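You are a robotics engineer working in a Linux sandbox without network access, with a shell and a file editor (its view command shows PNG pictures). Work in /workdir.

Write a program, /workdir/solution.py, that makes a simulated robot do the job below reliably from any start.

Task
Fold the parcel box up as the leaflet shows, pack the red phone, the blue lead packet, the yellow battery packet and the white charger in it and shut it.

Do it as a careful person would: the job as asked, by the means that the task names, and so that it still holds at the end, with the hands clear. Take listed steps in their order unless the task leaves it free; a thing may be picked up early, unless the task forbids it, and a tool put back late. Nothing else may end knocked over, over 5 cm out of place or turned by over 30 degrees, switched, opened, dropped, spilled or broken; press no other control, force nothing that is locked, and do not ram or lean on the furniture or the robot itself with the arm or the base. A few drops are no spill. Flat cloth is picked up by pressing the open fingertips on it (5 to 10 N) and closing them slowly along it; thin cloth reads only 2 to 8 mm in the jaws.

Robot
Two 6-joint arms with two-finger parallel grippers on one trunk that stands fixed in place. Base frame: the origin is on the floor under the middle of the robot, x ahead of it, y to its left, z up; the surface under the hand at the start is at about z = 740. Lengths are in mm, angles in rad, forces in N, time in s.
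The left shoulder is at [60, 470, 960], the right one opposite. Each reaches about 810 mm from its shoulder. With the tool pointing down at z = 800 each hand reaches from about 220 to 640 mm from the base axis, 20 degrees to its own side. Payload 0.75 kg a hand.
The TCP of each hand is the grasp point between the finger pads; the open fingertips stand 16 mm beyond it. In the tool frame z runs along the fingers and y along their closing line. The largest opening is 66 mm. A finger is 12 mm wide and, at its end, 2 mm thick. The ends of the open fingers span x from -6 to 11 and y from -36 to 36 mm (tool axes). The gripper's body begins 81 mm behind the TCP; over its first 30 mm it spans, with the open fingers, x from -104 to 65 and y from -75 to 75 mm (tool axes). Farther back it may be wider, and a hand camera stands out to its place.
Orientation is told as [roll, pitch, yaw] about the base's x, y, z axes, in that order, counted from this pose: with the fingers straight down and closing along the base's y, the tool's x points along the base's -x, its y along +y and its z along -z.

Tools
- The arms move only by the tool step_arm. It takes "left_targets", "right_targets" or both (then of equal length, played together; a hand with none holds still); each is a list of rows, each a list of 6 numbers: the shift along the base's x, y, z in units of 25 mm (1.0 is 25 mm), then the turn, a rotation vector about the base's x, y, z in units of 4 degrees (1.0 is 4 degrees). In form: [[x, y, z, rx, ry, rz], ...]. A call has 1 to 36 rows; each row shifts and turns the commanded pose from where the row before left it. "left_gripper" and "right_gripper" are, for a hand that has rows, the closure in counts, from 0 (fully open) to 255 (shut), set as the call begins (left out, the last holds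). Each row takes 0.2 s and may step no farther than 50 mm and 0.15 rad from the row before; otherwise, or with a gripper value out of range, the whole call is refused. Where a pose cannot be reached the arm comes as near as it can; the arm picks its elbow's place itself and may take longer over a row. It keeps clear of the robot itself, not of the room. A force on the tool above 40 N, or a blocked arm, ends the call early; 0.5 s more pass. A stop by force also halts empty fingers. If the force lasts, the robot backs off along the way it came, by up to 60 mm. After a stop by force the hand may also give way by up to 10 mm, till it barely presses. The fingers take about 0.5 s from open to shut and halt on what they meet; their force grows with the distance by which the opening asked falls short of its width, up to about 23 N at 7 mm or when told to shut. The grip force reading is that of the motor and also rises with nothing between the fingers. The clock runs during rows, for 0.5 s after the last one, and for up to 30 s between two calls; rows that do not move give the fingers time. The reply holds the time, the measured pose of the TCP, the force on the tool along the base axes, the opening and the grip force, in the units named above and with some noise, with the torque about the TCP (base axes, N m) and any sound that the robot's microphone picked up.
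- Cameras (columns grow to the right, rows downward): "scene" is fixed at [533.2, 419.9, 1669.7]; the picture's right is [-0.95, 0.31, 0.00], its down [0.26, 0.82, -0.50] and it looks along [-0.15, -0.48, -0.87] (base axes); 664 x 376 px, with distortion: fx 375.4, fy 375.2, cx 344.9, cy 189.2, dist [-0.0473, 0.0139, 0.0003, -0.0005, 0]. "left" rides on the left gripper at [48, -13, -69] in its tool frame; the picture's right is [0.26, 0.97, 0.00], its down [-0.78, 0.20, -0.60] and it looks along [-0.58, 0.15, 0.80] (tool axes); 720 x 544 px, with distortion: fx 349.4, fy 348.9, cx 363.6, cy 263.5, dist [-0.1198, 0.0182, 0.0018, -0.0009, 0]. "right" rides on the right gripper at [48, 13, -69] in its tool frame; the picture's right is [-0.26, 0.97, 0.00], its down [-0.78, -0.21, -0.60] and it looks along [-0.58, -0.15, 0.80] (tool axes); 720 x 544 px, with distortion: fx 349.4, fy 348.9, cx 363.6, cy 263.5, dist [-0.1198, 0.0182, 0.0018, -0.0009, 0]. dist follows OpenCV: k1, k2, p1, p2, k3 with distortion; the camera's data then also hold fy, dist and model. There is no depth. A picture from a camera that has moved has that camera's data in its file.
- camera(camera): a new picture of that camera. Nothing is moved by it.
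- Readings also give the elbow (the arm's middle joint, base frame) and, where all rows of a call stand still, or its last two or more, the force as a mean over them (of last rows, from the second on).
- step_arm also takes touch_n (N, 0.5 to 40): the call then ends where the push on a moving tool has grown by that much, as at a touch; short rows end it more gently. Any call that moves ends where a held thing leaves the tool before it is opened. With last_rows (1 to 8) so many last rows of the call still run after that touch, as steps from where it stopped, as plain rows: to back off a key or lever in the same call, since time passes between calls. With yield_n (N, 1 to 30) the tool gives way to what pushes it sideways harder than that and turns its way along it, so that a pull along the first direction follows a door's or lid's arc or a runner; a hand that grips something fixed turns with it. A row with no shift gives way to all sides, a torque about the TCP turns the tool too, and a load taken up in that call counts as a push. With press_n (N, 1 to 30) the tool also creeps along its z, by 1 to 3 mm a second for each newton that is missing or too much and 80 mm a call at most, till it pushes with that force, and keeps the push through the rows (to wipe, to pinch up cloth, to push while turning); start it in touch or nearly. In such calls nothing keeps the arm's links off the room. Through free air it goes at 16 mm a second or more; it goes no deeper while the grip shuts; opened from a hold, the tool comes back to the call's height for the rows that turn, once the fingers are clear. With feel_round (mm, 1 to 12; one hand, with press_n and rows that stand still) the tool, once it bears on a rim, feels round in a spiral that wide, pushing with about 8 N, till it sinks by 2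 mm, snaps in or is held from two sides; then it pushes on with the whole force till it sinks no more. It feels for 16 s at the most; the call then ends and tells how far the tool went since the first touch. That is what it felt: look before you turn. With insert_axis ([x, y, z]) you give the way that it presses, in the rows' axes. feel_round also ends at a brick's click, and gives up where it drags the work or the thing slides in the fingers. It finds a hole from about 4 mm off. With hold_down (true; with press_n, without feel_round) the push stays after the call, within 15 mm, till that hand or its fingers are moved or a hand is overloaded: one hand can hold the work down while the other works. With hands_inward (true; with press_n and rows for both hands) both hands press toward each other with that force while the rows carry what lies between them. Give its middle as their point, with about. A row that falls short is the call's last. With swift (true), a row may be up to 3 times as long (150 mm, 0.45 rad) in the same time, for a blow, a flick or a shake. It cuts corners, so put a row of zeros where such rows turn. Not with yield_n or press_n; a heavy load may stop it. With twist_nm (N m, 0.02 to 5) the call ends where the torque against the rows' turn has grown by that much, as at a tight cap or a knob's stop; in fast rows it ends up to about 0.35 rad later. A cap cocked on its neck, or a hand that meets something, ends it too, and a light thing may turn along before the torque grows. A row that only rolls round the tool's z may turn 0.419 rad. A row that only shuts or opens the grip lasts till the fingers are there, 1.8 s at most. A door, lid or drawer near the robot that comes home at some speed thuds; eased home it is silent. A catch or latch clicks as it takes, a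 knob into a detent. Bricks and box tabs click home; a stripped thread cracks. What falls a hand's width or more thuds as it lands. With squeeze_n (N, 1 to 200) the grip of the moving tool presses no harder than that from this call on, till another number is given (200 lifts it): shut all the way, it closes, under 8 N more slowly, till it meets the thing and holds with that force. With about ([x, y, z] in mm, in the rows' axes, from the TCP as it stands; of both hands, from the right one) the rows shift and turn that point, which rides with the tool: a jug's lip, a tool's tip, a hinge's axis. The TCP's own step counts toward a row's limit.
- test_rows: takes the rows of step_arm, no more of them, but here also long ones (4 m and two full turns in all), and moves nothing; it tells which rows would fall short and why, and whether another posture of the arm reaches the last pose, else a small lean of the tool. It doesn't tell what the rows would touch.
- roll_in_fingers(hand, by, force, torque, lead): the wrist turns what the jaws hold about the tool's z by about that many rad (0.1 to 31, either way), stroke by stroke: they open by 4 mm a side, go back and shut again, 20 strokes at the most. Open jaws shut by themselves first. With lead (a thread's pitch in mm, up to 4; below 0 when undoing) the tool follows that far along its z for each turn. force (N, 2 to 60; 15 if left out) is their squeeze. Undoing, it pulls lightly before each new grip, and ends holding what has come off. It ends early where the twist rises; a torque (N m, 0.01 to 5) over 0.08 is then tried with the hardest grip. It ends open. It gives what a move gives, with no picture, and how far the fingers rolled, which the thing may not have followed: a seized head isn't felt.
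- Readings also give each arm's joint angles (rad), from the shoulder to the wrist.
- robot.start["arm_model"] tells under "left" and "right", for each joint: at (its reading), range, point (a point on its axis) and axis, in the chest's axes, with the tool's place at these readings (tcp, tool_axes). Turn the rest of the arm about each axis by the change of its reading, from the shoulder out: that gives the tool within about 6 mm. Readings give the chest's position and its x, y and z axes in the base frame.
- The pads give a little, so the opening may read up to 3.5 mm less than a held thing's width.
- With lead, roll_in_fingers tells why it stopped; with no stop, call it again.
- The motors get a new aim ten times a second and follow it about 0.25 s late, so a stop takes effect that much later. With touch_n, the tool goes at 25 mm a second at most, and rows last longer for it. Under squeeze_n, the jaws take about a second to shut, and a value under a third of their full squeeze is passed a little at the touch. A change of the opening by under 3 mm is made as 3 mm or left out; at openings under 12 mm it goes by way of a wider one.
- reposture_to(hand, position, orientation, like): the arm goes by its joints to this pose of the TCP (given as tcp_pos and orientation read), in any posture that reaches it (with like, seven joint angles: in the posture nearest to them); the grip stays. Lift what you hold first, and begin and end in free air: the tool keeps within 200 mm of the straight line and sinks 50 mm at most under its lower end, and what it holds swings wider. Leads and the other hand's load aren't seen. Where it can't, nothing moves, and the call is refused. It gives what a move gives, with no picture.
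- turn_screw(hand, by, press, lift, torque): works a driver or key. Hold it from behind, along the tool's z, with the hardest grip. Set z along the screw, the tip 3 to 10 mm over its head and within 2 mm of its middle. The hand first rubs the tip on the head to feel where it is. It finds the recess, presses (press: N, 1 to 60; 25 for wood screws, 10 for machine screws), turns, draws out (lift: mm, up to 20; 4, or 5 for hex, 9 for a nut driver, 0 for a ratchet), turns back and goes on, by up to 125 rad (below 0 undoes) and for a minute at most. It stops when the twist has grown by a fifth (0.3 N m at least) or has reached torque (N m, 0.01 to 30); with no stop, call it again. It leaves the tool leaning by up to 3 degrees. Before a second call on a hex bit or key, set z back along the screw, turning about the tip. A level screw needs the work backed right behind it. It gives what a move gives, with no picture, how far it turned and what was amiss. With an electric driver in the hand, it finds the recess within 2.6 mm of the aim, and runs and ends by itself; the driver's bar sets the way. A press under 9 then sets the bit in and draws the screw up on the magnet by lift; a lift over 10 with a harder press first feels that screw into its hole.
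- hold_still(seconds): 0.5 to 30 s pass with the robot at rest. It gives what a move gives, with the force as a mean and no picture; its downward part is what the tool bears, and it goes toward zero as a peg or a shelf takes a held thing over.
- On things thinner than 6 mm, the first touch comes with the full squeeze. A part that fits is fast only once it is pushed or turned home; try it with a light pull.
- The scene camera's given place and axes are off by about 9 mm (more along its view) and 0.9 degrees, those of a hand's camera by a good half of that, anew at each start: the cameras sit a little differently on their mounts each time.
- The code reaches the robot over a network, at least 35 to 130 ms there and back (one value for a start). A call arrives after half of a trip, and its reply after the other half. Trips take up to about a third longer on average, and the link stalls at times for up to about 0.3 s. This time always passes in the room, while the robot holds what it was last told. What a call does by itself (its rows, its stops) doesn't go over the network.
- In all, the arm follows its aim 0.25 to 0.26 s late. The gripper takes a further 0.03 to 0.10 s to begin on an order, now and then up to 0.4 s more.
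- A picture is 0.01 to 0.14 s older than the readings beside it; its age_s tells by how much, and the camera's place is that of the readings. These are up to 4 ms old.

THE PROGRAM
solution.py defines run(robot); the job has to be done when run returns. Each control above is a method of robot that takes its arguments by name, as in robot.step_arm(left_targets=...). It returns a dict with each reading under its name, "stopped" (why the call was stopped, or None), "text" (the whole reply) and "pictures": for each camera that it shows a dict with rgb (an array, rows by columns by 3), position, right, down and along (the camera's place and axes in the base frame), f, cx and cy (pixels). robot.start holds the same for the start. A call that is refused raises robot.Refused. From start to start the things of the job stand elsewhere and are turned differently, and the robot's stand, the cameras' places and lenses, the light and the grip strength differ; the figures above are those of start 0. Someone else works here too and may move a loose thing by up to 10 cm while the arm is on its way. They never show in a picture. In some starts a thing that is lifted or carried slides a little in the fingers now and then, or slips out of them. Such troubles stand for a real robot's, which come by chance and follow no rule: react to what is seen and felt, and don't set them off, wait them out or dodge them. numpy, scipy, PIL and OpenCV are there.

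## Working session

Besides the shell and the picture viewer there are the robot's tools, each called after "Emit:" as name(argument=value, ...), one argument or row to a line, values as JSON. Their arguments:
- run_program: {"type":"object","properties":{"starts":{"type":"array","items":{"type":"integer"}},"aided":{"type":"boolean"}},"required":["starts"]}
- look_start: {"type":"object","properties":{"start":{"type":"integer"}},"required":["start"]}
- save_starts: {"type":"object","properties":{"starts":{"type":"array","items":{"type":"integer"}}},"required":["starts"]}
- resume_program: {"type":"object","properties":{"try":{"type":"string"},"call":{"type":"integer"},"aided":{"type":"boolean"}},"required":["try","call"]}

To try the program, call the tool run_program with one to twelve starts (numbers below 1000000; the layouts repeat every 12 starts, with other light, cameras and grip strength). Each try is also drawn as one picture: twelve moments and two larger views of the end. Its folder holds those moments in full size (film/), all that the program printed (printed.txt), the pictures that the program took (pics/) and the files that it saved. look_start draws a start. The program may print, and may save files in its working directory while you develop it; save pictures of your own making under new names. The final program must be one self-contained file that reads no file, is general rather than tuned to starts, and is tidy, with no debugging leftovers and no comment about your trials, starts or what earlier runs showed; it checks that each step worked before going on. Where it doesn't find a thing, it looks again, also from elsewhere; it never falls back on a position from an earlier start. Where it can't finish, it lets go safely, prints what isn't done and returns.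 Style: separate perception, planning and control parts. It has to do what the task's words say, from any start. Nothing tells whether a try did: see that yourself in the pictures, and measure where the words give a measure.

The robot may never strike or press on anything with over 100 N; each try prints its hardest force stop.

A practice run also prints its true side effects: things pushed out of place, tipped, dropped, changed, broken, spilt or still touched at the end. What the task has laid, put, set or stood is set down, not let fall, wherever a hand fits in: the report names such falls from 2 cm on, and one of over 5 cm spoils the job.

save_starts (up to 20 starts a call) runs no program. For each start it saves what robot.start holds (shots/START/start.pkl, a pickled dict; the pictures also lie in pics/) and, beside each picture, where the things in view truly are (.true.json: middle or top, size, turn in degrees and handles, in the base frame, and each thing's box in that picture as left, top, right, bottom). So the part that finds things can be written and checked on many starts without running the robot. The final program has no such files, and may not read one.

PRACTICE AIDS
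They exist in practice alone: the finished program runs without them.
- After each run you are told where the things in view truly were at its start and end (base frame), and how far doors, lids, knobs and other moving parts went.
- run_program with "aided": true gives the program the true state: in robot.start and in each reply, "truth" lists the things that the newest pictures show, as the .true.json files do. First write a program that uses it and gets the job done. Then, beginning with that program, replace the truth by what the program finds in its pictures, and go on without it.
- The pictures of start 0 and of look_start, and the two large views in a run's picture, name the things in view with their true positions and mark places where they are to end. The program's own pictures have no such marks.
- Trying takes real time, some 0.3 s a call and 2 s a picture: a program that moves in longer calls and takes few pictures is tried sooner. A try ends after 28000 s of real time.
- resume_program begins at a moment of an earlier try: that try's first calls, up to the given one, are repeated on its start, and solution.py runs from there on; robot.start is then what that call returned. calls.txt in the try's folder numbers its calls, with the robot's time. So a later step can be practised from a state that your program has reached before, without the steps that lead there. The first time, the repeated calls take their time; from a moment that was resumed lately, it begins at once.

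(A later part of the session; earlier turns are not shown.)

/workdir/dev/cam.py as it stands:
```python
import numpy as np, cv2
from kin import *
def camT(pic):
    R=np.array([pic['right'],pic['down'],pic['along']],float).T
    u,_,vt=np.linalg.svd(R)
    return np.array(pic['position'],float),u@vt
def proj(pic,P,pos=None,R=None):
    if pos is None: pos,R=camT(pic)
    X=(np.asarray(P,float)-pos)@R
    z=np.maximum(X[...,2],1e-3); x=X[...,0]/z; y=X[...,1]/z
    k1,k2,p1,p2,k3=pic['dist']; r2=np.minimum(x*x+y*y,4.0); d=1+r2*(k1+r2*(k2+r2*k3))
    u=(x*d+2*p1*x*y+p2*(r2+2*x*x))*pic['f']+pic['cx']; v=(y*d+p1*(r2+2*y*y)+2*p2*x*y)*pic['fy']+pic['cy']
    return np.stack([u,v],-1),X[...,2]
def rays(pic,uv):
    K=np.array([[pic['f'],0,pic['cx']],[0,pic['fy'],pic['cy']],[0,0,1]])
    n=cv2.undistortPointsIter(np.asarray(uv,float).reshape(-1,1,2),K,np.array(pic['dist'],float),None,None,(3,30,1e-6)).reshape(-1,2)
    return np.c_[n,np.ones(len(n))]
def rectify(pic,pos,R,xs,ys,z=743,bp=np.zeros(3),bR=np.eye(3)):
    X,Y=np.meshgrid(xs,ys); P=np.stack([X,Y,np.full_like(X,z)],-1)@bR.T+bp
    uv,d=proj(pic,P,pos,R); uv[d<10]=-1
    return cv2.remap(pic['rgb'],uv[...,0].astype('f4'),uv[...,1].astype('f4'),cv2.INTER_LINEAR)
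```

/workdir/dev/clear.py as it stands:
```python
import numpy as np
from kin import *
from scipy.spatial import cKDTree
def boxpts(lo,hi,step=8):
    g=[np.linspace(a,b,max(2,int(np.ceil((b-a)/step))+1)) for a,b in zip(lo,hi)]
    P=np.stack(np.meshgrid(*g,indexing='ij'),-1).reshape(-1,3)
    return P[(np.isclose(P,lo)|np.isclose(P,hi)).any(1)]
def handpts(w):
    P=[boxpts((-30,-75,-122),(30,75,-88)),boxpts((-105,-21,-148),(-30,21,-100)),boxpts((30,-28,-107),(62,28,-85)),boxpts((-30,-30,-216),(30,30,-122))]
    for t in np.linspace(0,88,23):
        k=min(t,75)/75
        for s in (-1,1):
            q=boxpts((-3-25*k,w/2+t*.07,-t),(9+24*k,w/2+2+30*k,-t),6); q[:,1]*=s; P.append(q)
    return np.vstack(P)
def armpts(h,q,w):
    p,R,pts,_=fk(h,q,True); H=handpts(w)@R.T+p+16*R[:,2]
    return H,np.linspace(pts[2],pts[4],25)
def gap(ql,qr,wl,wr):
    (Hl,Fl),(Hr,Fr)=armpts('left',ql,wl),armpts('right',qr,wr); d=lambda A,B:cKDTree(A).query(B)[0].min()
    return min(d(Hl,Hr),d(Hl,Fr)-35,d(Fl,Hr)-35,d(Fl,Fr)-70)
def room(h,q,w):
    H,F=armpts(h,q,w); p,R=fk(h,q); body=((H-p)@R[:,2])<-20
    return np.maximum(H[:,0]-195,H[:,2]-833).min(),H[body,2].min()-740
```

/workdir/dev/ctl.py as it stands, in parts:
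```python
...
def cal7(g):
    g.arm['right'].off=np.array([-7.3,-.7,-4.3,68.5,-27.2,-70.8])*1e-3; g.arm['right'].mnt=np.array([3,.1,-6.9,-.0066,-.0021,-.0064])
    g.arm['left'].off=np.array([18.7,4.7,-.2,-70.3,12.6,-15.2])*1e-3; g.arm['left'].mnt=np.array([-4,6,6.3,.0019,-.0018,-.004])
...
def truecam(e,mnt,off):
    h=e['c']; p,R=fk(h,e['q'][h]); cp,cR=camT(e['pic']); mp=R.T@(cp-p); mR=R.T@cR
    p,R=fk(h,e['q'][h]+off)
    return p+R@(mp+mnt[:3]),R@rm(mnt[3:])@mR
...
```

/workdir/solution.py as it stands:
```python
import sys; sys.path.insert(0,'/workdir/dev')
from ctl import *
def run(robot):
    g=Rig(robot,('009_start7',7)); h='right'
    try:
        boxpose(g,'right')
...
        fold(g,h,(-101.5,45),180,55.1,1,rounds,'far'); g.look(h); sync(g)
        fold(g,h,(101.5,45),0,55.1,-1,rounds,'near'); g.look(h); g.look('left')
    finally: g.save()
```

Emit:
resume_program(
  try="009_start7",
  call=7,
  aided=true,
)

```text
start 7: the program ran to its end; ended at 141 s after 37 calls; force stops 1, the hardest at 44 N; side effects: none; picture: runs/019_start7/film.png
truly, at the start (base frame, mm): parcel box middle [374.0, -13.0, 741.0], turned -173.0 degrees; red phone middle [289.0, 369.0, 748.0], turned -99.0 degrees; parcel box inside top [375.0, -14.0, 743.0], turned -173.0 degrees; blue lead packet middle [414.0, 263.0, 750.0], turned 144.0 degrees; yellow battery packet middle [570.0, 366.0, 748.0], turned 21.0 degrees; white charger middle [302.0, 276.0, 752.0], turned 53.0 degrees; parcel box right side middle [246.0, -28.0, 741.0], turned to 0.0 degrees (shut 90.0, open 0.0); parcel box right front ear middle [233.0, 79.0, 741.0], turned to -0.0 degrees (shut 90.0, open 0.0); parcel box front wall middle [361.0, 96.0, 741.0], turned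 to -0.0 degrees (shut 90.0, open 0.0); parcel box wall top middle [358.0, 127.0, 741.0], turned to -0.0 degrees (shut 90.0, open 0.0); parcel box right back ear middle [259.0, -135.0, 741.0], turned to 0.0 degrees (shut 90.0, open 0.0); parcel box inner wall middle [354.0, 157.0, 741.0], turned to -0.0 degrees (shut 90.0, open 0.0); parcel box back wall middle [387.0, -121.0, 741.0], turned to -0.0 degrees (shut 90.0, open 0.0); parcel box left side middle [503.0, 3.0, 741.0], turned to 0.0 degrees (shut 90.0, open 0.0); parcel box left front ear middle [490.0, 110.0, 741.0], turned to -0.0 degrees (shut 90.0, open 0.0); parcel box right lid wing middle [283.0, -242.0, 741.0], turned to 0.0 degrees (shut 90.0, open 0.0)
truly, at the end (base frame, mm): parcel box middle [429.0, -118.0, 741.0], turned -178.0 degrees; red phone middle [289.0, 369.0, 748.0], turned -99.0 degrees; parcel box inside top [429.0, -120.0, 743.0], turned -178.0 degrees; blue lead packet middle [414.0, 263.0, 750.0], turned 144.0 degrees; yellow battery packet middle [570.0, 366.0, 748.0], turned 21.0 degrees; white charger middle [302.0, 276.0, 752.0], turned 53.0 degrees; parcel box right side middle [300.0, -123.0, 745.0], turned to 6.5 degrees (shut 90.0, open 0.0); parcel box right back ear middle [304.0, -231.0, 745.0], turned to 0.3 degrees (shut 90.0, open 0.0); parcel box back wall middle [433.0, -227.0, 742.0], turned to 0.0 degrees (shut 90.0, open 0.0); parcel box right front ear middle [295.0, -16.0, 745.0], turned to 0.1 degrees (shut 90.0, open 0.0); parcel box right lid wing middle [320.0, -339.0, 742.0], turned to 0.6 degrees (shut 90.0, open 0.0); parcel box front wall middle [424.0, -9.0, 742.0], turned to 0.2 degrees (shut 90.0, open 0.0); parcel box lid middle [438.0, -331.0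, 742.0], turned to -0.0 degrees (shut 90.0, open 0.0); parcel box wall top middle [423.0, 22.0, 742.0], turned to -0.0 degrees (shut 90.0, open 0.0); parcel box inner wall middle [421.0, 52.0, 742.0], turned to -0.1 degrees (shut 90.0, open 0.0); parcel box left side middle [558.0, -112.0, 742.0], turned to 0.3 degrees (shut 90.0, open 0.0)
truly, parts that move: parcel box right side turns from 90 (shut) to 0 (open) degrees: 0 at the start, 0 to 31.8 on the way, 6.5 at the end; parcel box right front ear turns from 90 (shut) to 0 (open) degrees: -0 at the start, -0 to 0.3 on the way, 0.1 at the end; parcel box front wall turns from 90 (shut) to 0 (open) degrees: -0 at the start, -0 to 0.6 on the way, 0.2 at the end; parcel box wall top turns from 90 (shut) to 0 (open) degrees: -0 at the start, -0.1 to -0 on the way, -0 at the end; parcel box right back ear turns from 90 (shut) to 0 (open) degrees: 0 at the start, 0 to 0.3 on the way, 0.3 at the end; parcel box inner wall turns from 90 (shut) to 0 (open) degrees: -0 at the start, -0.1 to -0 on the way, -0.1 at the end; parcel box back wall turns from 90 (shut) to 0 (open) degrees: -0 at the start, -0 to 0.5 on the way, 0 at the end; parcel box left side turns from 90 (shut) to 0 (open) degrees: 0 at the start, -0.3 to 0.4 on the way, 0.3 at the end
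0, -126.0, 741.0] -179.0 0 
#19 far rel r [ 546.6 -161.7  747.3] err [-0.2 -0.2  0.7] F [-12.3  -8.2   1.9] w 66.0 g 0.0 [403.0, -126.0, 741.0] -178.0 0 
#20 far down r [ 529.1 -163.9  742.7] err [ 0.2 -0.3  0.1] F [-1.4 -1.2 24.2] w 66.0 g 0.1 [402.0, -126.0, 741.0] -178.0 0 
#21 far top r [ 509.9 -165.2  756.4] err [-3.4 -1.  -4.6] F [ 6.3  3.3 13.2] w 35.8 g 0.1 [404.0, -126.0, 741.0] -179.0 0 
#22 far rel r [ 528.6 -164.   747.5] err [-0.3 -0.3  0.9] F [-11.2  -7.7   2.2] w 65.8 g 0.1 [398.0, -128.0, 741.0] -178.0 0 
#23 far down r [ 507.7 -166.8  742.2] err [-0.2 -0.6 -0.4] F [ 3.8  0.8 24.5] w 65.7 g 0.0 [398.0, -128.0, 741.0] -178.0 0 
#25 far top r [ 476.4 -169.7  743.1] err [-2.7 -2.5 -4.2] F [ 0.4 -1.3 20.3] w 0.0 g 12.7 [400.0, -129.0, 741.0] -178.0 0 
#26 far rel r [ 508.2 -166.4  746.9] err [ 0.3 -0.2  0.3] F [-9.3 -7.   1.7] w 65.8 g 0.1 [391.0, -128.0, 741.0] -178.0 0 
  !30 gap 379 deck 2 table 47
  !31 gap 404 deck -6 table 36
  !32 gap 407 deck -6 table 40
#32 near shut r [ 267.  -176.9  740.7] err [-0.5 -2.5 -0.8] F [-2.6 -4.2 26.3] w 55.6 g 8.2 [390.0, -128.0, 741.0] -178.0 0 
d 2.200000000000003
  !33 gap 400 deck 1 table 27
#33 near top r [ 270.9 -175.7  755.6] err [-3.3 -1.6 -0.8] F [-11.7 -10.1  26.8] w 54.3 g 4.8 [390.0, -127.0, 741.0] -178.0 0 rs=32
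  !34 gap 399 deck 2 table 26
  #34 stopped in row 2 (right hand): the force on the tool passed its limit at 44 N (the readings are from after the stop); the commanded pose is now the measured one []
#34 near rel r [ 268.  -174.8  758.3] err [0. 0. 0.] F [-0.7  0.4 -0.2] w 59.3 g 0.1 [391.0, -127.0, 741.0] -178.0 0 rs=10
  !35 gap 400 deck -2 table 29
#35 near down r [ 269.4 -174.1  741.9] err [ 1.4 -0.8 -0.7] F [ 1.7  1.1 13.1] w 58.6 g 0.1 [388.0, -126.0, 744.0] -177.0 2 rs=2
  !36 gap 399 deck -2 table 14
#36 near top r [ 285.  -172.1  756.3] err [ 1.4  0.7 -4.7] F [-8.7 -5.4  8.8] w 37.1 g 0.1 [392.0, -126.0, 741.0] -178.0 0 rs=6
  !37 gap 398 deck 2 table 16
#37 near rel r [ 272.  -170.7  752.6] err [4.  2.6 6. ] F [ 5.2  4.9 -2.8] w 66.0 g 0.0 [402.0, -124.0, 741.0] -178.0 0 rs=6
  !38 gap 400 deck 1 table 41
#38 near down r [ 297.7 -170.   741.9] err [ 2.6 -0.2 -0.7] F [ 6.   4.7 13.5] w 65.3 g 0.1 [400.0, -124.0, 742.0] -177.0 0 
#40 near top r [ 325.7 -167.   742.8] err [ 1.9  1.8 -4.5] F [-7.8 -3.8  9.9] w 0.0 g 4.0 [408.0, -122.0, 741.0] -178.0 0 rs=6
#41 near rel r [ 298.7 -167.3  753.2] err [3.7 2.4 6.6] F [ 4.7  6.1 -3. ] w 66.0 g 0.1 [429.0, -118.0, 741.0] -178.0 0 rs=6
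```

```bash
cd /workdir; head -5 runs/019_start7/printed.txt | cut -c1-200
```

```text
#12 drag r [ 419.3 -143.8  742. ] err [-0.1 -1.8 -0.6] F [3.5 3.2 8. ] w 65.8 g 0.0 [419.0, -124.0, 741.0] -178.0 0 
#17 far shut r [ 551.3 -162.9  743.1] err [ 5.8 -1.3  1.7] F [15.7  8.5 16.1] w 52.8 g 2.7 [418.0, -124.0, 742.0] -178.0 0 lbe=2
d -0.6000000000000014
#18 far top r [ 538.3 -165.7  754.9] err [ 0.7 -3.8 -0.8] F [11.5  5.8  9.8] w 50.4 g 0.1 [410.0, -126.0, 741.0] -179.0 0 
#19 far rel r [ 546.6 -161.7  747.3] err [-0.2 -0.2  0.7] F [-12.3  -8.2   1.9] w 66.0 g 0.0 [403.0, -126.0, 741.0] -178.0 0 
```

```bash
cd /workdir
cat > w/t3.py <<'E'
import sys,pickle; sys.path.insert(0,'/workdir/dev')
from ctl import *
out=[]
for run,i in (('010_start7',0),('010_start7',3),('012_start7',1)):
    P=pickle.load(open(f'runs/{run}/pics.pkl','rb')); e=P[i]; h=e['c']
    if h=='scene': continue
    class G: pass
    g=G(); g.arm={'left':G(),'right':G()}; cal7(g); a=g.arm[h]
    pos,R=truecam(e,a.mnt,a.off); p,Rt=e['tip'][h]; w=e['width'][h]
    im=np.clip(255*(e['pic']['rgb']/255.)**.5,0,255).astype('u1')[:,:,::-1]
    for s in (-1,1):
        C=np.array([[x,s*(w/2+y),0] for x,y in((-3,0),(9,0),(9,2),(-3,2))]); uv,_=proj(e['pic'],p+C@Rt.T,pos,R); c=uv.mean(0).astype(int)
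        cr=cv2.resize(im[c[1]-50:c[1]+50,c[0]-50:c[0]+50],None,fx=3.6,fy=3.6,interpolation=cv2.INTER_CUBIC)
        cv2.polylines(cr,[((uv-c+50.5)*3.6).astype(int)],True,(0,255,0),1); out.append(cr[::-1,::-1])
    print(run,h,w)
cv2.imwrite('w/a.png',np.hstack(out[:4]))
E
python3 w/t3.py
```

```text
010_start7 right 66.0
010_start7 right 66.0
012_start7 right 66.0
```

View /workdir/w/a.png

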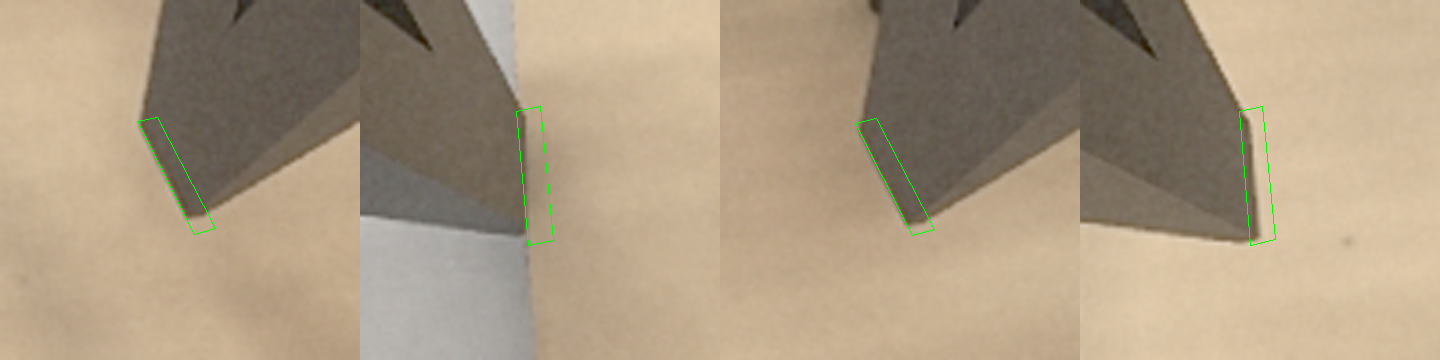

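```bash
cd /workdir; ls; ls dev runs w; wc -l dev/*.py solution.py
```

```text
dev
pics
runs
shots
solution.py
start0
w
dev:
__pycache__
cam.py
clear.py
ctl.py
dry.py
flatfit.py
kin.py
sheet.py

runs:
002_start11
003_start11
004_start11
005_start7
006_start7
007_start7
008_start7
009_start7
010_start7
011_start7
012_start7
013_start7
014_start7
015_start7
016_start7
017_start7
018_start7
019_start7

w:
a.png
b.png
fits.pkl
mosaic.png
t1.py
t2.py
t3.py
   21 dev/cam.py
   23 dev/clear.py
  185 dev/ctl.py
   17 dev/dry.py
   58 dev/flatfit.py
   45 dev/kin.py
   12 dev/sheet.py
   11 solution.py
  372 total
```

```bash
cd /workdir; cat dev/ctl.py; cat dev/kin.py; cat solution.py
```

```text
import numpy as np, pickle, os
from kin import *
from cam import *
import clear
np.set_printoptions(precision=1,suppress=True,linewidth=200)
TIP=16.
def grav(h,q):
    p,R,pts,axs=fk(h,q,True)
    m=[(1,(pts[1]+pts[2])/2,.8),(2,(pts[2]+pts[3])/2,.35),(3,(pts[3]+pts[4])/2,.4),(4,(pts[4]+pts[5])/2,.15),(5,p+R@[-10,0,-105],.65)]
    return np.array([sum(axs[j]@np.cross(c-pts[j],[0,0,-9.81e-3*w]) for k,c,w in m if k>=j) for j in range(6)])
BG=np.array([0,3.3,1.45,12,13,0])*1e-3
CJ=1/np.array([130,250,400,80,80,10.])
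class Arm:
    def __init__(s,h,r):
        s.h=h; s.off=np.zeros(6); s.mnt=np.zeros(6)
        s.read(r); s.qd=s.q.copy(); s.qe=s.q.copy(); s.F=np.zeros(6); s.dirn=np.zeros(6)
        s.x=np.r_[np.zeros(6),np.array([3.3,21,10,4.3,4.5,5.4])*1e-3]
        s.P=np.diag(np.r_[[5.]*3,[.015]*3,np.array([1,4,3,1.5,2,1.5])*1e-3]**2)
        s.cmd=fk(h,s.q-BG*grav(h,s.q))
    def read(s,r):
        p,R=pose(r,s.h); q0=qread(r,s.h); q=ik(s.h,p,R,q0)
        s.q=q0 if q is None or np.abs(q-q0).max()>.01 else q
        s.width=r[s.h+'_gripper_width']; s.force=np.array(r[s.h+'_ft_force'])
    def tip(s,q=None):
        p,R=fk(s.h,(s.q if q is None else q)+s.off); return p+TIP*R[:,2],R
    def goal(s): return s.tip(s.qd)
    def solve(s,p,R,near=None):
        q=ik(s.h,np.asarray(p,float)-TIP*R[:,2],R,(s.qd if near is None else near)+s.off)
        return None if q is None else q-s.off
    def rows(s,qs):
        out=[]
        for q in qs:
            s.qd=q[:6]; s.F=q[6:]; q=s.qd+CJ*(jac(s.h,s.qd).T@s.F)*1e-3
            s.dirn=np.clip(s.dirn+(q-s.qe)/0.003,-1,1); s.qe=q
            p,R=fk(s.h,q-BG*grav(s.h,q)+s.x[6:]*s.dirn)
            p=p-s.x[:3]; R=R@rm(-s.x[3:6])
            d=p-s.cmd[0]; w=rv(R@s.cmd[1].T); k=max(np.linalg.norm(d)/49,np.linalg.norm(w)/.147,1); d/=k; w/=k
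            s.cmd=(s.cmd[0]+d,rm(w)@s.cmd[1])
            out.append([float(v) for v in np.r_[d/25,np.degrees(w)/4]])
        return out
    def resync(s):
        s.cmd=fk(s.h,s.q); s.qd=s.q.copy(); s.qe=s.q.copy(); s.F=np.zeros(6); s.x[:6]=0; s.P[:6]=0; s.P[:,:6]=0; s.P[:6,:6]=np.diag(np.r_[[.5]*3,[.002]*3]**2)
    def learn(s):
        pc,Rc=s.cmd[0]+s.x[:3],s.cmd[1]@rm(s.x[3:6]); qc=ik(s.h,pc,Rc,s.q)
        if qc is None: return
        e=s.q-(qc+BG*grav(s.h,s.q)-s.x[6:]*s.dirn)
        Ji=np.linalg.inv(jac(s.h,qc)); H=np.c_[Ji[:,:3],Ji[:,3:]@Rc,-np.diag(s.dirn)]
        N=np.diag((np.array([1.3,3,4,3,3.5,3.5])*1e-3)**2+(s.x[6:]*(1-np.abs(s.dirn)))**2)
        K=s.P@H.T@np.linalg.inv(H@s.P@H.T+N); s.x=s.x+K@e; s.P=s.P-K@H@s.P
def lerp(a,b,n):
    w=rv(b[1]@a[1].T)
    return [(a[0]+(np.asarray(b[0])-a[0])*i/n,rm(w*i/n)@a[1]) for i in range(1,n+1)]
class Rig:
    def __init__(s,robot,resume=None):
        s.robot=robot; s.n=0; s.snap={}; s.pics=[]; s.st={}
        s.arm={h:Arm(h,robot.start) for h in('left','right')}
        s.r=robot.start
        if resume:
            s.snap={k:v for k,v in pickle.load(open(f'/workdir/runs/{resume[0]}/snap.pkl','rb')).items() if k<=resume[1]}
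            s.n=resume[1]; s.arm,s.st=pickle.loads(s.snap[s.n])
            for a in s.arm.values(): a.F=np.r_[a.F,0,0,0][:6]
    def done(s):
        s.n+=1; s.snap[s.n]=pickle.dumps((s.arm,s.st))
    def save(s):
        pickle.dump(s.snap,open('snap.pkl','wb')); pickle.dump(s.pics,open('pics.pkl','wb'))
    def play(s,qs,grip={},free=(),**kw):
        n=max(len(v) for v in qs.values())
        qs={h:list(v)+[v[-1]]*(n-len(v)) for h,v in qs.items()}
        Q={h:[q[:6]+a.off for q in qs[h]] if h in qs else [a.qd+a.off]*n for h,a in s.arm.items()}; ws={h:max(a.width,66*(1-grip[h]/255) if h in grip else 0) for h,a in s.arm.items()}
        ks=sorted({*range(0,n,3),n-1}); gp=min(clear.gap(Q['left'][k],Q['right'][k],ws['left'],ws['right']) for k in ks); rm_=np.min([clear.room(h,Q[h][k],ws[h]) for h in qs for k in ks],0)
        if gp<12 or rm_[0]<8 or rm_[1]<0: print(f'  !{s.n+1} gap {gp:.0f} deck {rm_[0]:.0f} table {rm_[1]:.0f}')
        for i in range(0,n,36):
            a={h+'_targets':s.arm[h].rows(v[i:i+36]) for h,v in qs.items()}
            a.update({h+'_gripper':int(g) for h,g in grip.items()})
            s.r=r=s.robot.step_arm(**a,**kw)
            for h in s.arm: s.arm[h].read(r)
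            if r['stopped'] and 'measured one' in r['stopped']:
                for h in qs: s.arm[h].resync()
            if i+36>=n and not r['stopped']:
                for h in free: s.arm[h].learn()
            s.done()
            extra=[l for l in r['text'].split('\n') if not l.startswith(('left','right','chest','time','truth','stop'))]
            if r['stopped'] or extra: print('  #%d'%s.n,r['stopped'],extra)
            if r['stopped']: break
        return r
    def qpath(s,h,poses,step=8,turn=4):
        a=s.arm[h]; cur=a.goal(); q=a.qd; F0=a.F; out=[]
        for b in poses:
            F=np.zeros(6) if len(b)<3 else np.r_[b[2],0,0,0][:6]; b=(np.asarray(b[0],float),b[1])
            n=int(np.ceil(max(np.linalg.norm((F-F0)[:3])/5,np.linalg.norm(b[0]-cur[0])/step,np.degrees(np.linalg.norm(rv(b[1]@cur[1].T)))/turn,1e-3)))
            for i,(p,R) in enumerate(lerp(cur,b,n)):
                q=a.solve(p,R,q)
                if not ok(q,.02): raise RuntimeError(f'unreachable {h} {p} {q}')
                out.append(np.r_[q,F0+(F-F0)*(i+1)/n])
            cur=b; F0=F
        return out
    def line(s,h,poses,step=8,turn=4,grip=None,free=False,**kw):
        return s.play({h:s.qpath(h,poses,step,turn)},{} if grip is None else {h:grip},[h] if free else [],**kw)
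    def jpath(s,h,p,R):
        a=s.arm[h]; q=a.solve(p,R)
        if not ok(q,.02): raise RuntimeError(f'unreachable {h} {p} {q}')
        p0,Ra=a.goal()
        n=int(max(np.abs(q-a.qd).max()/.1,np.linalg.norm(p-p0)/28,np.linalg.norm(rv(R@Ra.T))/.095))+1
        return [np.r_[a.qd+(q-a.qd)*i/n,np.zeros(6)] for i in range(1,n+1)]
    def go(s,h,p,R,grip=None):
        return s.play({h:s.jpath(h,np.array(p,float),R)},{} if grip is None else {h:grip},[h])
    def look(s,c,tag=''):
        r=s.robot.camera(camera=c); s.done(); pic=r['pictures'][c]
        s.truth={t['name'].replace('parcel box ',''):t for t in r.get('truth',[])}
        s.pics.append(dict(c=c,pic=pic,tag=f'{s.n} {tag}',q={h:a.q.copy() for h,a in s.arm.items()},tip={h:a.tip() for h,a in s.arm.items()},width={h:a.width for h,a in s.arm.items()},truth=s.truth))
        return pic
    def say(s,tag,h,truth=True):
        a=s.arm[h]; p,R=a.tip(); g=a.goal()
        t={x['name'].replace('parcel box ',''):x for x in s.r.get('truth',[])}
        b=t.get('parcel box',{})
        print(f'#{s.n}',tag,h[0],p,'err',p-g[0],'F',a.force,'w',a.width,'g',s.r[h+'_grasp_force'],*((b.get('centre'),b.get('yaw'),b.get('tilt'),' '.join(f"{''.join(w[0] for w in k.split()) if ' ' in k else k}={v['now']:.0f}" for k,v in sorted(t.items()) if abs(v.get('now',0))>1.5)) if truth else ()))
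def tool(az,tilt,spin=0):
    """fingers lean by tilt from straight down toward azimuth az; spin 0: camera on the trailing (lower) side, closing line level"""
    return Rz(az)@Ry(-tilt)@Rz(spin)@R0
def cal7(g):
    g.arm['right'].off=np.array([-7.3,-.7,-4.3,68.5,-27.2,-70.8])*1e-3; g.arm['right'].mnt=np.array([3,.1,-6.9,-.0066,-.0021,-.0064])
    g.arm['left'].off=np.array([18.7,4.7,-.2,-70.3,12.6,-15.2])*1e-3; g.arm['left'].mnt=np.array([-4,6,6.3,.0019,-.0018,-.004])
CAMP={'right':np.array([47.9,12.9,-69.6]),'left':np.array([47.2,-12.8,-69.8])}
def truecam(e,mnt,off):
    h=e['c']; p,R=fk(h,e['q'][h]); cp,cR=camT(e['pic']); mp=R.T@(cp-p); mR=R.T@cR
    p,R=fk(h,e['q'][h]+off)
    return p+R@(mp+mnt[:3]),R@rm(mnt[3:])@mR
def at(p,R,pt=(0,0,0),F=(0,0,0)): return (np.asarray(p,float)-R@np.asarray(pt,float),R,np.r_[F,np.cross(R@(np.asarray(pt,float)+[0,0,TIP]),F)])
def boxpose(g,c='scene'):
    g.look(c); b=g.truth['parcel box']; g.st['bp']=np.array(b['centre'][:2]+[740.]); g.st['yaw']=b['yaw']
def B(g,x,y,z): return g.st['bp']+Rz(g.st['yaw'])@np.array([x,y,z],float)
def T(g,az,tilt,spin=0): return tool(az+g.st['yaw'],tilt,spin)

def low(R,w=66):
    """lowest fingertip corner (tool frame)"""
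    c=np.array([[x,y*(w/2+e),0] for x in (-3,9) for y in (-1,1) for e in (0,2)]); z=c@R[2]
    return c[z<z.min()+.3].mean(0)
def V(g,x,y,z): return Rz(g.st['yaw'])@np.array([x,y,z],float)
def press(g,h,p,R,F=12,w=66,grip=0):
    pt=low(R,w); pt[1]*=abs(R[2,1])>.02
    g.go(h,*at(p+[0,0,70],R,pt)[:2],grip=grip)
    g.line(h,[at(p+[0,0,8],R,pt)],step=12,free=True)
    g.line(h,[at(p,R,pt),at(p,R,pt,(0,0,-F))],step=4)
def rise(g,h,dz=70,**k):
    p,R=g.arm[h].goal(); g.line(h,[(p,R),(p+[0,0,dz],R)],step=15,free=True,**k)
def drag(g,h,C,yaw,F=12):
    p,R=g.arm[h].goal(); M=Rz(yaw-g.st['yaw']); C=np.array([*C,740.]); n=8; w=rv(M); ps=[]
    for i in range(1,n+1):
        Mi=rm(w*i/n); ps.append([g.st['bp']+(C-g.st['bp'])*i/n+Mi@(p-g.st['bp']),Mi@R])
    d=ps[-1][0]-p; d=d/max(np.linalg.norm(d),15)*.35*F
    g.line(h,[(a,b,d+[0,0,-F]) for a,b in ps]+[(*ps[-1],(0,0,-F))])
    g.st['bp']=C; g.st['yaw']=yaw
def setF(g,h,F):
    p,R=g.arm[h].goal(); return g.qpath(h,[(p,R,F)])

def sync(g):
    t={x['name'].replace('parcel box ',''):x for x in g.r.get('truth',[])}
    if 'parcel box' in t: b=t['parcel box']; g.st['bp']=np.array(b['centre'][:2]+[740.]); g.st['yaw']=b['yaw']
    else: print('no truth')
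def W(g,p,R,pt=(0,0,0),F=(0,0,0)):
    M=Rz(g.st['yaw']); return at(g.st['bp']+M@np.asarray(p,float),M@R,pt,M@np.asarray(F,float))
def count(w): return int(np.clip(255*(1-w/66),0,255))
def hand(az,roll,flip,lean=0):
    """closing line toward azimuth az; roll>0 moves the wrist against az; flip=+1: camera looks to the left of az"""
    return Rz(az)@Ry(-roll)@tool(90*flip,lean)
def fold(g,h,H,az,L,flip,rounds,tag='',z=2.6):
    n=Rz(az)@np.array([1.,0,0]); H=np.array([*H,z])
    def PB(ro,w,F,d,dz=0):
        R=hand(az,ro,flip); return W(g,H-n*(d+1)+[0,0,dz],R,(3,-np.sign(R[:,1]@n)*(w/2+1),0),(0,0,-F))
    a=g.arm[h]
    for i,(d,sq,ro,wend,hold) in enumerate(rounds):
        if i==0:
            g.go(h,*PB(-2,66,0,d,70)[:2],grip=0); g.line(h,[PB(-2,66,0,d,8)],free=True,step=12)
            g.line(h,[PB(-2,66,0,d),PB(-2,66,20,d)],step=3)
            w=L+d; g.line(h,[PB(-2,w,22,d)]*4,grip=count(w-11),squeeze_n=sq); g.say(tag+' shut',h); print('d',a.width+1.7-L)
            w=a.width+1; g.line(h,[PB(ro,w,22,d)],turn=4)
        else:
            sync(g)
            g.line(h,[PB(0,66,0,d,2),PB(0,66,0,d),PB(0,66,18,d)],step=4); g.say(tag+' down',h)
            g.line(h,[PB(r,w,18,d) for r,w in zip(np.linspace(0,ro,13)[[0,0,0,1,2,3,4,5,6,7,8,9,10,11,12]],np.interp(range(15),[0,3,8,14],[66,60,(54+wend)/2+3,wend]))]+[PB(ro,wend,18,d)]*int(hold*5),grip=count(wend-12),squeeze_n=sq)
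            w=a.width
        g.say(tag+' top',h)
        if i and 0: g.look(h)
        g.line(h,[PB(ro*.8,min(w+25,66),0,d,1),PB(ro*.6,66,0,d,2),PB(0,66,0,d,4)],grip=0,turn=7,step=20); g.say(tag+' rel',h)
    g.line(h,[PB(0,66,0,d,80)],step=15,free=True)
import numpy as np
from scipy.spatial.transform import Rotation as Rot
R0=np.diag([-1.,1,-1])
SIDE={'left':-1.,'right':1.}
SH={'left':np.array([60,470,960.]),'right':np.array([60,-470,960.])}
LO=np.array([-3.054,-1.815,0.035,-3.054,-1.8326,-3.054]); HI=np.array([3.054,1.2217,3.1067,3.054,2.199,3.054])
def rx(a): c,s=np.cos(a),np.sin(a); return np.array([[1,0,0],[0,c,-s],[0,s,c]])
def ry(a): c,s=np.cos(a),np.sin(a); return np.array([[c,0,s],[0,1,0],[-s,0,c]])
def rz(a): c,s=np.cos(a),np.sin(a); return np.array([[c,-s,0],[s,c,0],[0,0,1]])
Rx=lambda a:rx(np.radians(a)); Ry=lambda a:ry(np.radians(a)); Rz=lambda a:rz(np.radians(a))
def rv(R): return Rot.from_matrix(R).as_rotvec()
def rm(v): return Rot.from_rotvec(v).as_matrix()
def fk(h,q,full=False):
    s=SIDE[h]; p=SH[h].copy(); pts=[];axs=[]
    R=np.eye(3)
    for a,ax,off in zip(q,'zyyzyz',([0,0,0],[59.5,0,300],[0,0,200],[0,0,100],[0,0,104.8],[0,0,95])):
        pts.append(p); 
        if ax=='z': axs.append(s*R[:,2]); R=R@rz(s*a)
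        else: axs.append(R[:,1]); R=R@ry(a)
        p=p+R@np.array(off,float)
    if full: return p,R,np.array(pts),np.array(axs)
    return p,R
def jac(h,q):
    p,R,pts,axs=fk(h,q,True)
    return np.vstack([np.cross(axs,p-pts).T,axs.T])
def ik(h,p,R,near=None):
    s=SIDE[h]; w=p-199.8*R[:,2]-SH[h]
    a0=np.arctan2(w[1],w[0]); r=np.hypot(w[0],w[1]); L1=np.hypot(59.5,300); b=np.arctan2(59.5,300); d=np.hypot(r,w[2])
    c=(d*d-L1*L1-9e4)/(2*L1*300)
    if abs(c)>1: return None
    e=np.arccos(c)
    q1=np.arctan2(r,w[2])-np.arctan2(300*np.sin(e),L1+300*np.cos(e))-b
    q2=e+b
    M=(rz(a0)@ry(q1+q2)).T@R
    q4=np.arccos(np.clip(M[2,2],-1,1)); a3=np.arctan2(M[1,2],M[0,2]); a5=np.arctan2(M[2,1],-M[2,0])
    q=np.array([s*a0,q1,q2,s*a3,q4,s*a5])
    if near is not None:
        wr=lambda a:(a+np.pi)%(2*np.pi)-np.pi
        o=q.copy(); o[3]=wr(q[3]+np.pi); o[4]=-q[4]; o[5]=wr(q[5]+np.pi)
        if np.abs(o-near)[3:].sum()<np.abs(q-near)[3:].sum(): q=o
    return q
def pose(r,h):
    return np.array(r[h+'_tcp_pos']), Rot.from_euler('xyz',r[h+'_orientation']).as_matrix()@R0
def qread(r,h): return np.array(r[h+'_joint angles'])[[0,1,3,4,5,6]]
def ok(q,m=0.05): return q is not None and np.all(q>LO+m) and np.all(q<HI-m)
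import sys; sys.path.insert(0,'/workdir/dev')
from ctl import *
def run(robot):
    g=Rig(robot,('009_start7',7)); h='right'
    try:
        boxpose(g,'right')
        press(g,h,B(g,0,20,2.6),T(g,-90,0),F=15); drag(g,h,(420,-125),-182,F=15); g.say('drag',h); rise(g,h); sync(g)
        rounds=[(8,16,28,0,0),(10,7,45,50,2),(26,10,42,12,7)]
        fold(g,h,(-101.5,45),180,55.1,1,rounds,'far'); g.look(h); sync(g)
        fold(g,h,(101.5,45),0,55.1,-1,rounds,'near'); g.look(h); g.look('left')
    finally: g.save()
```

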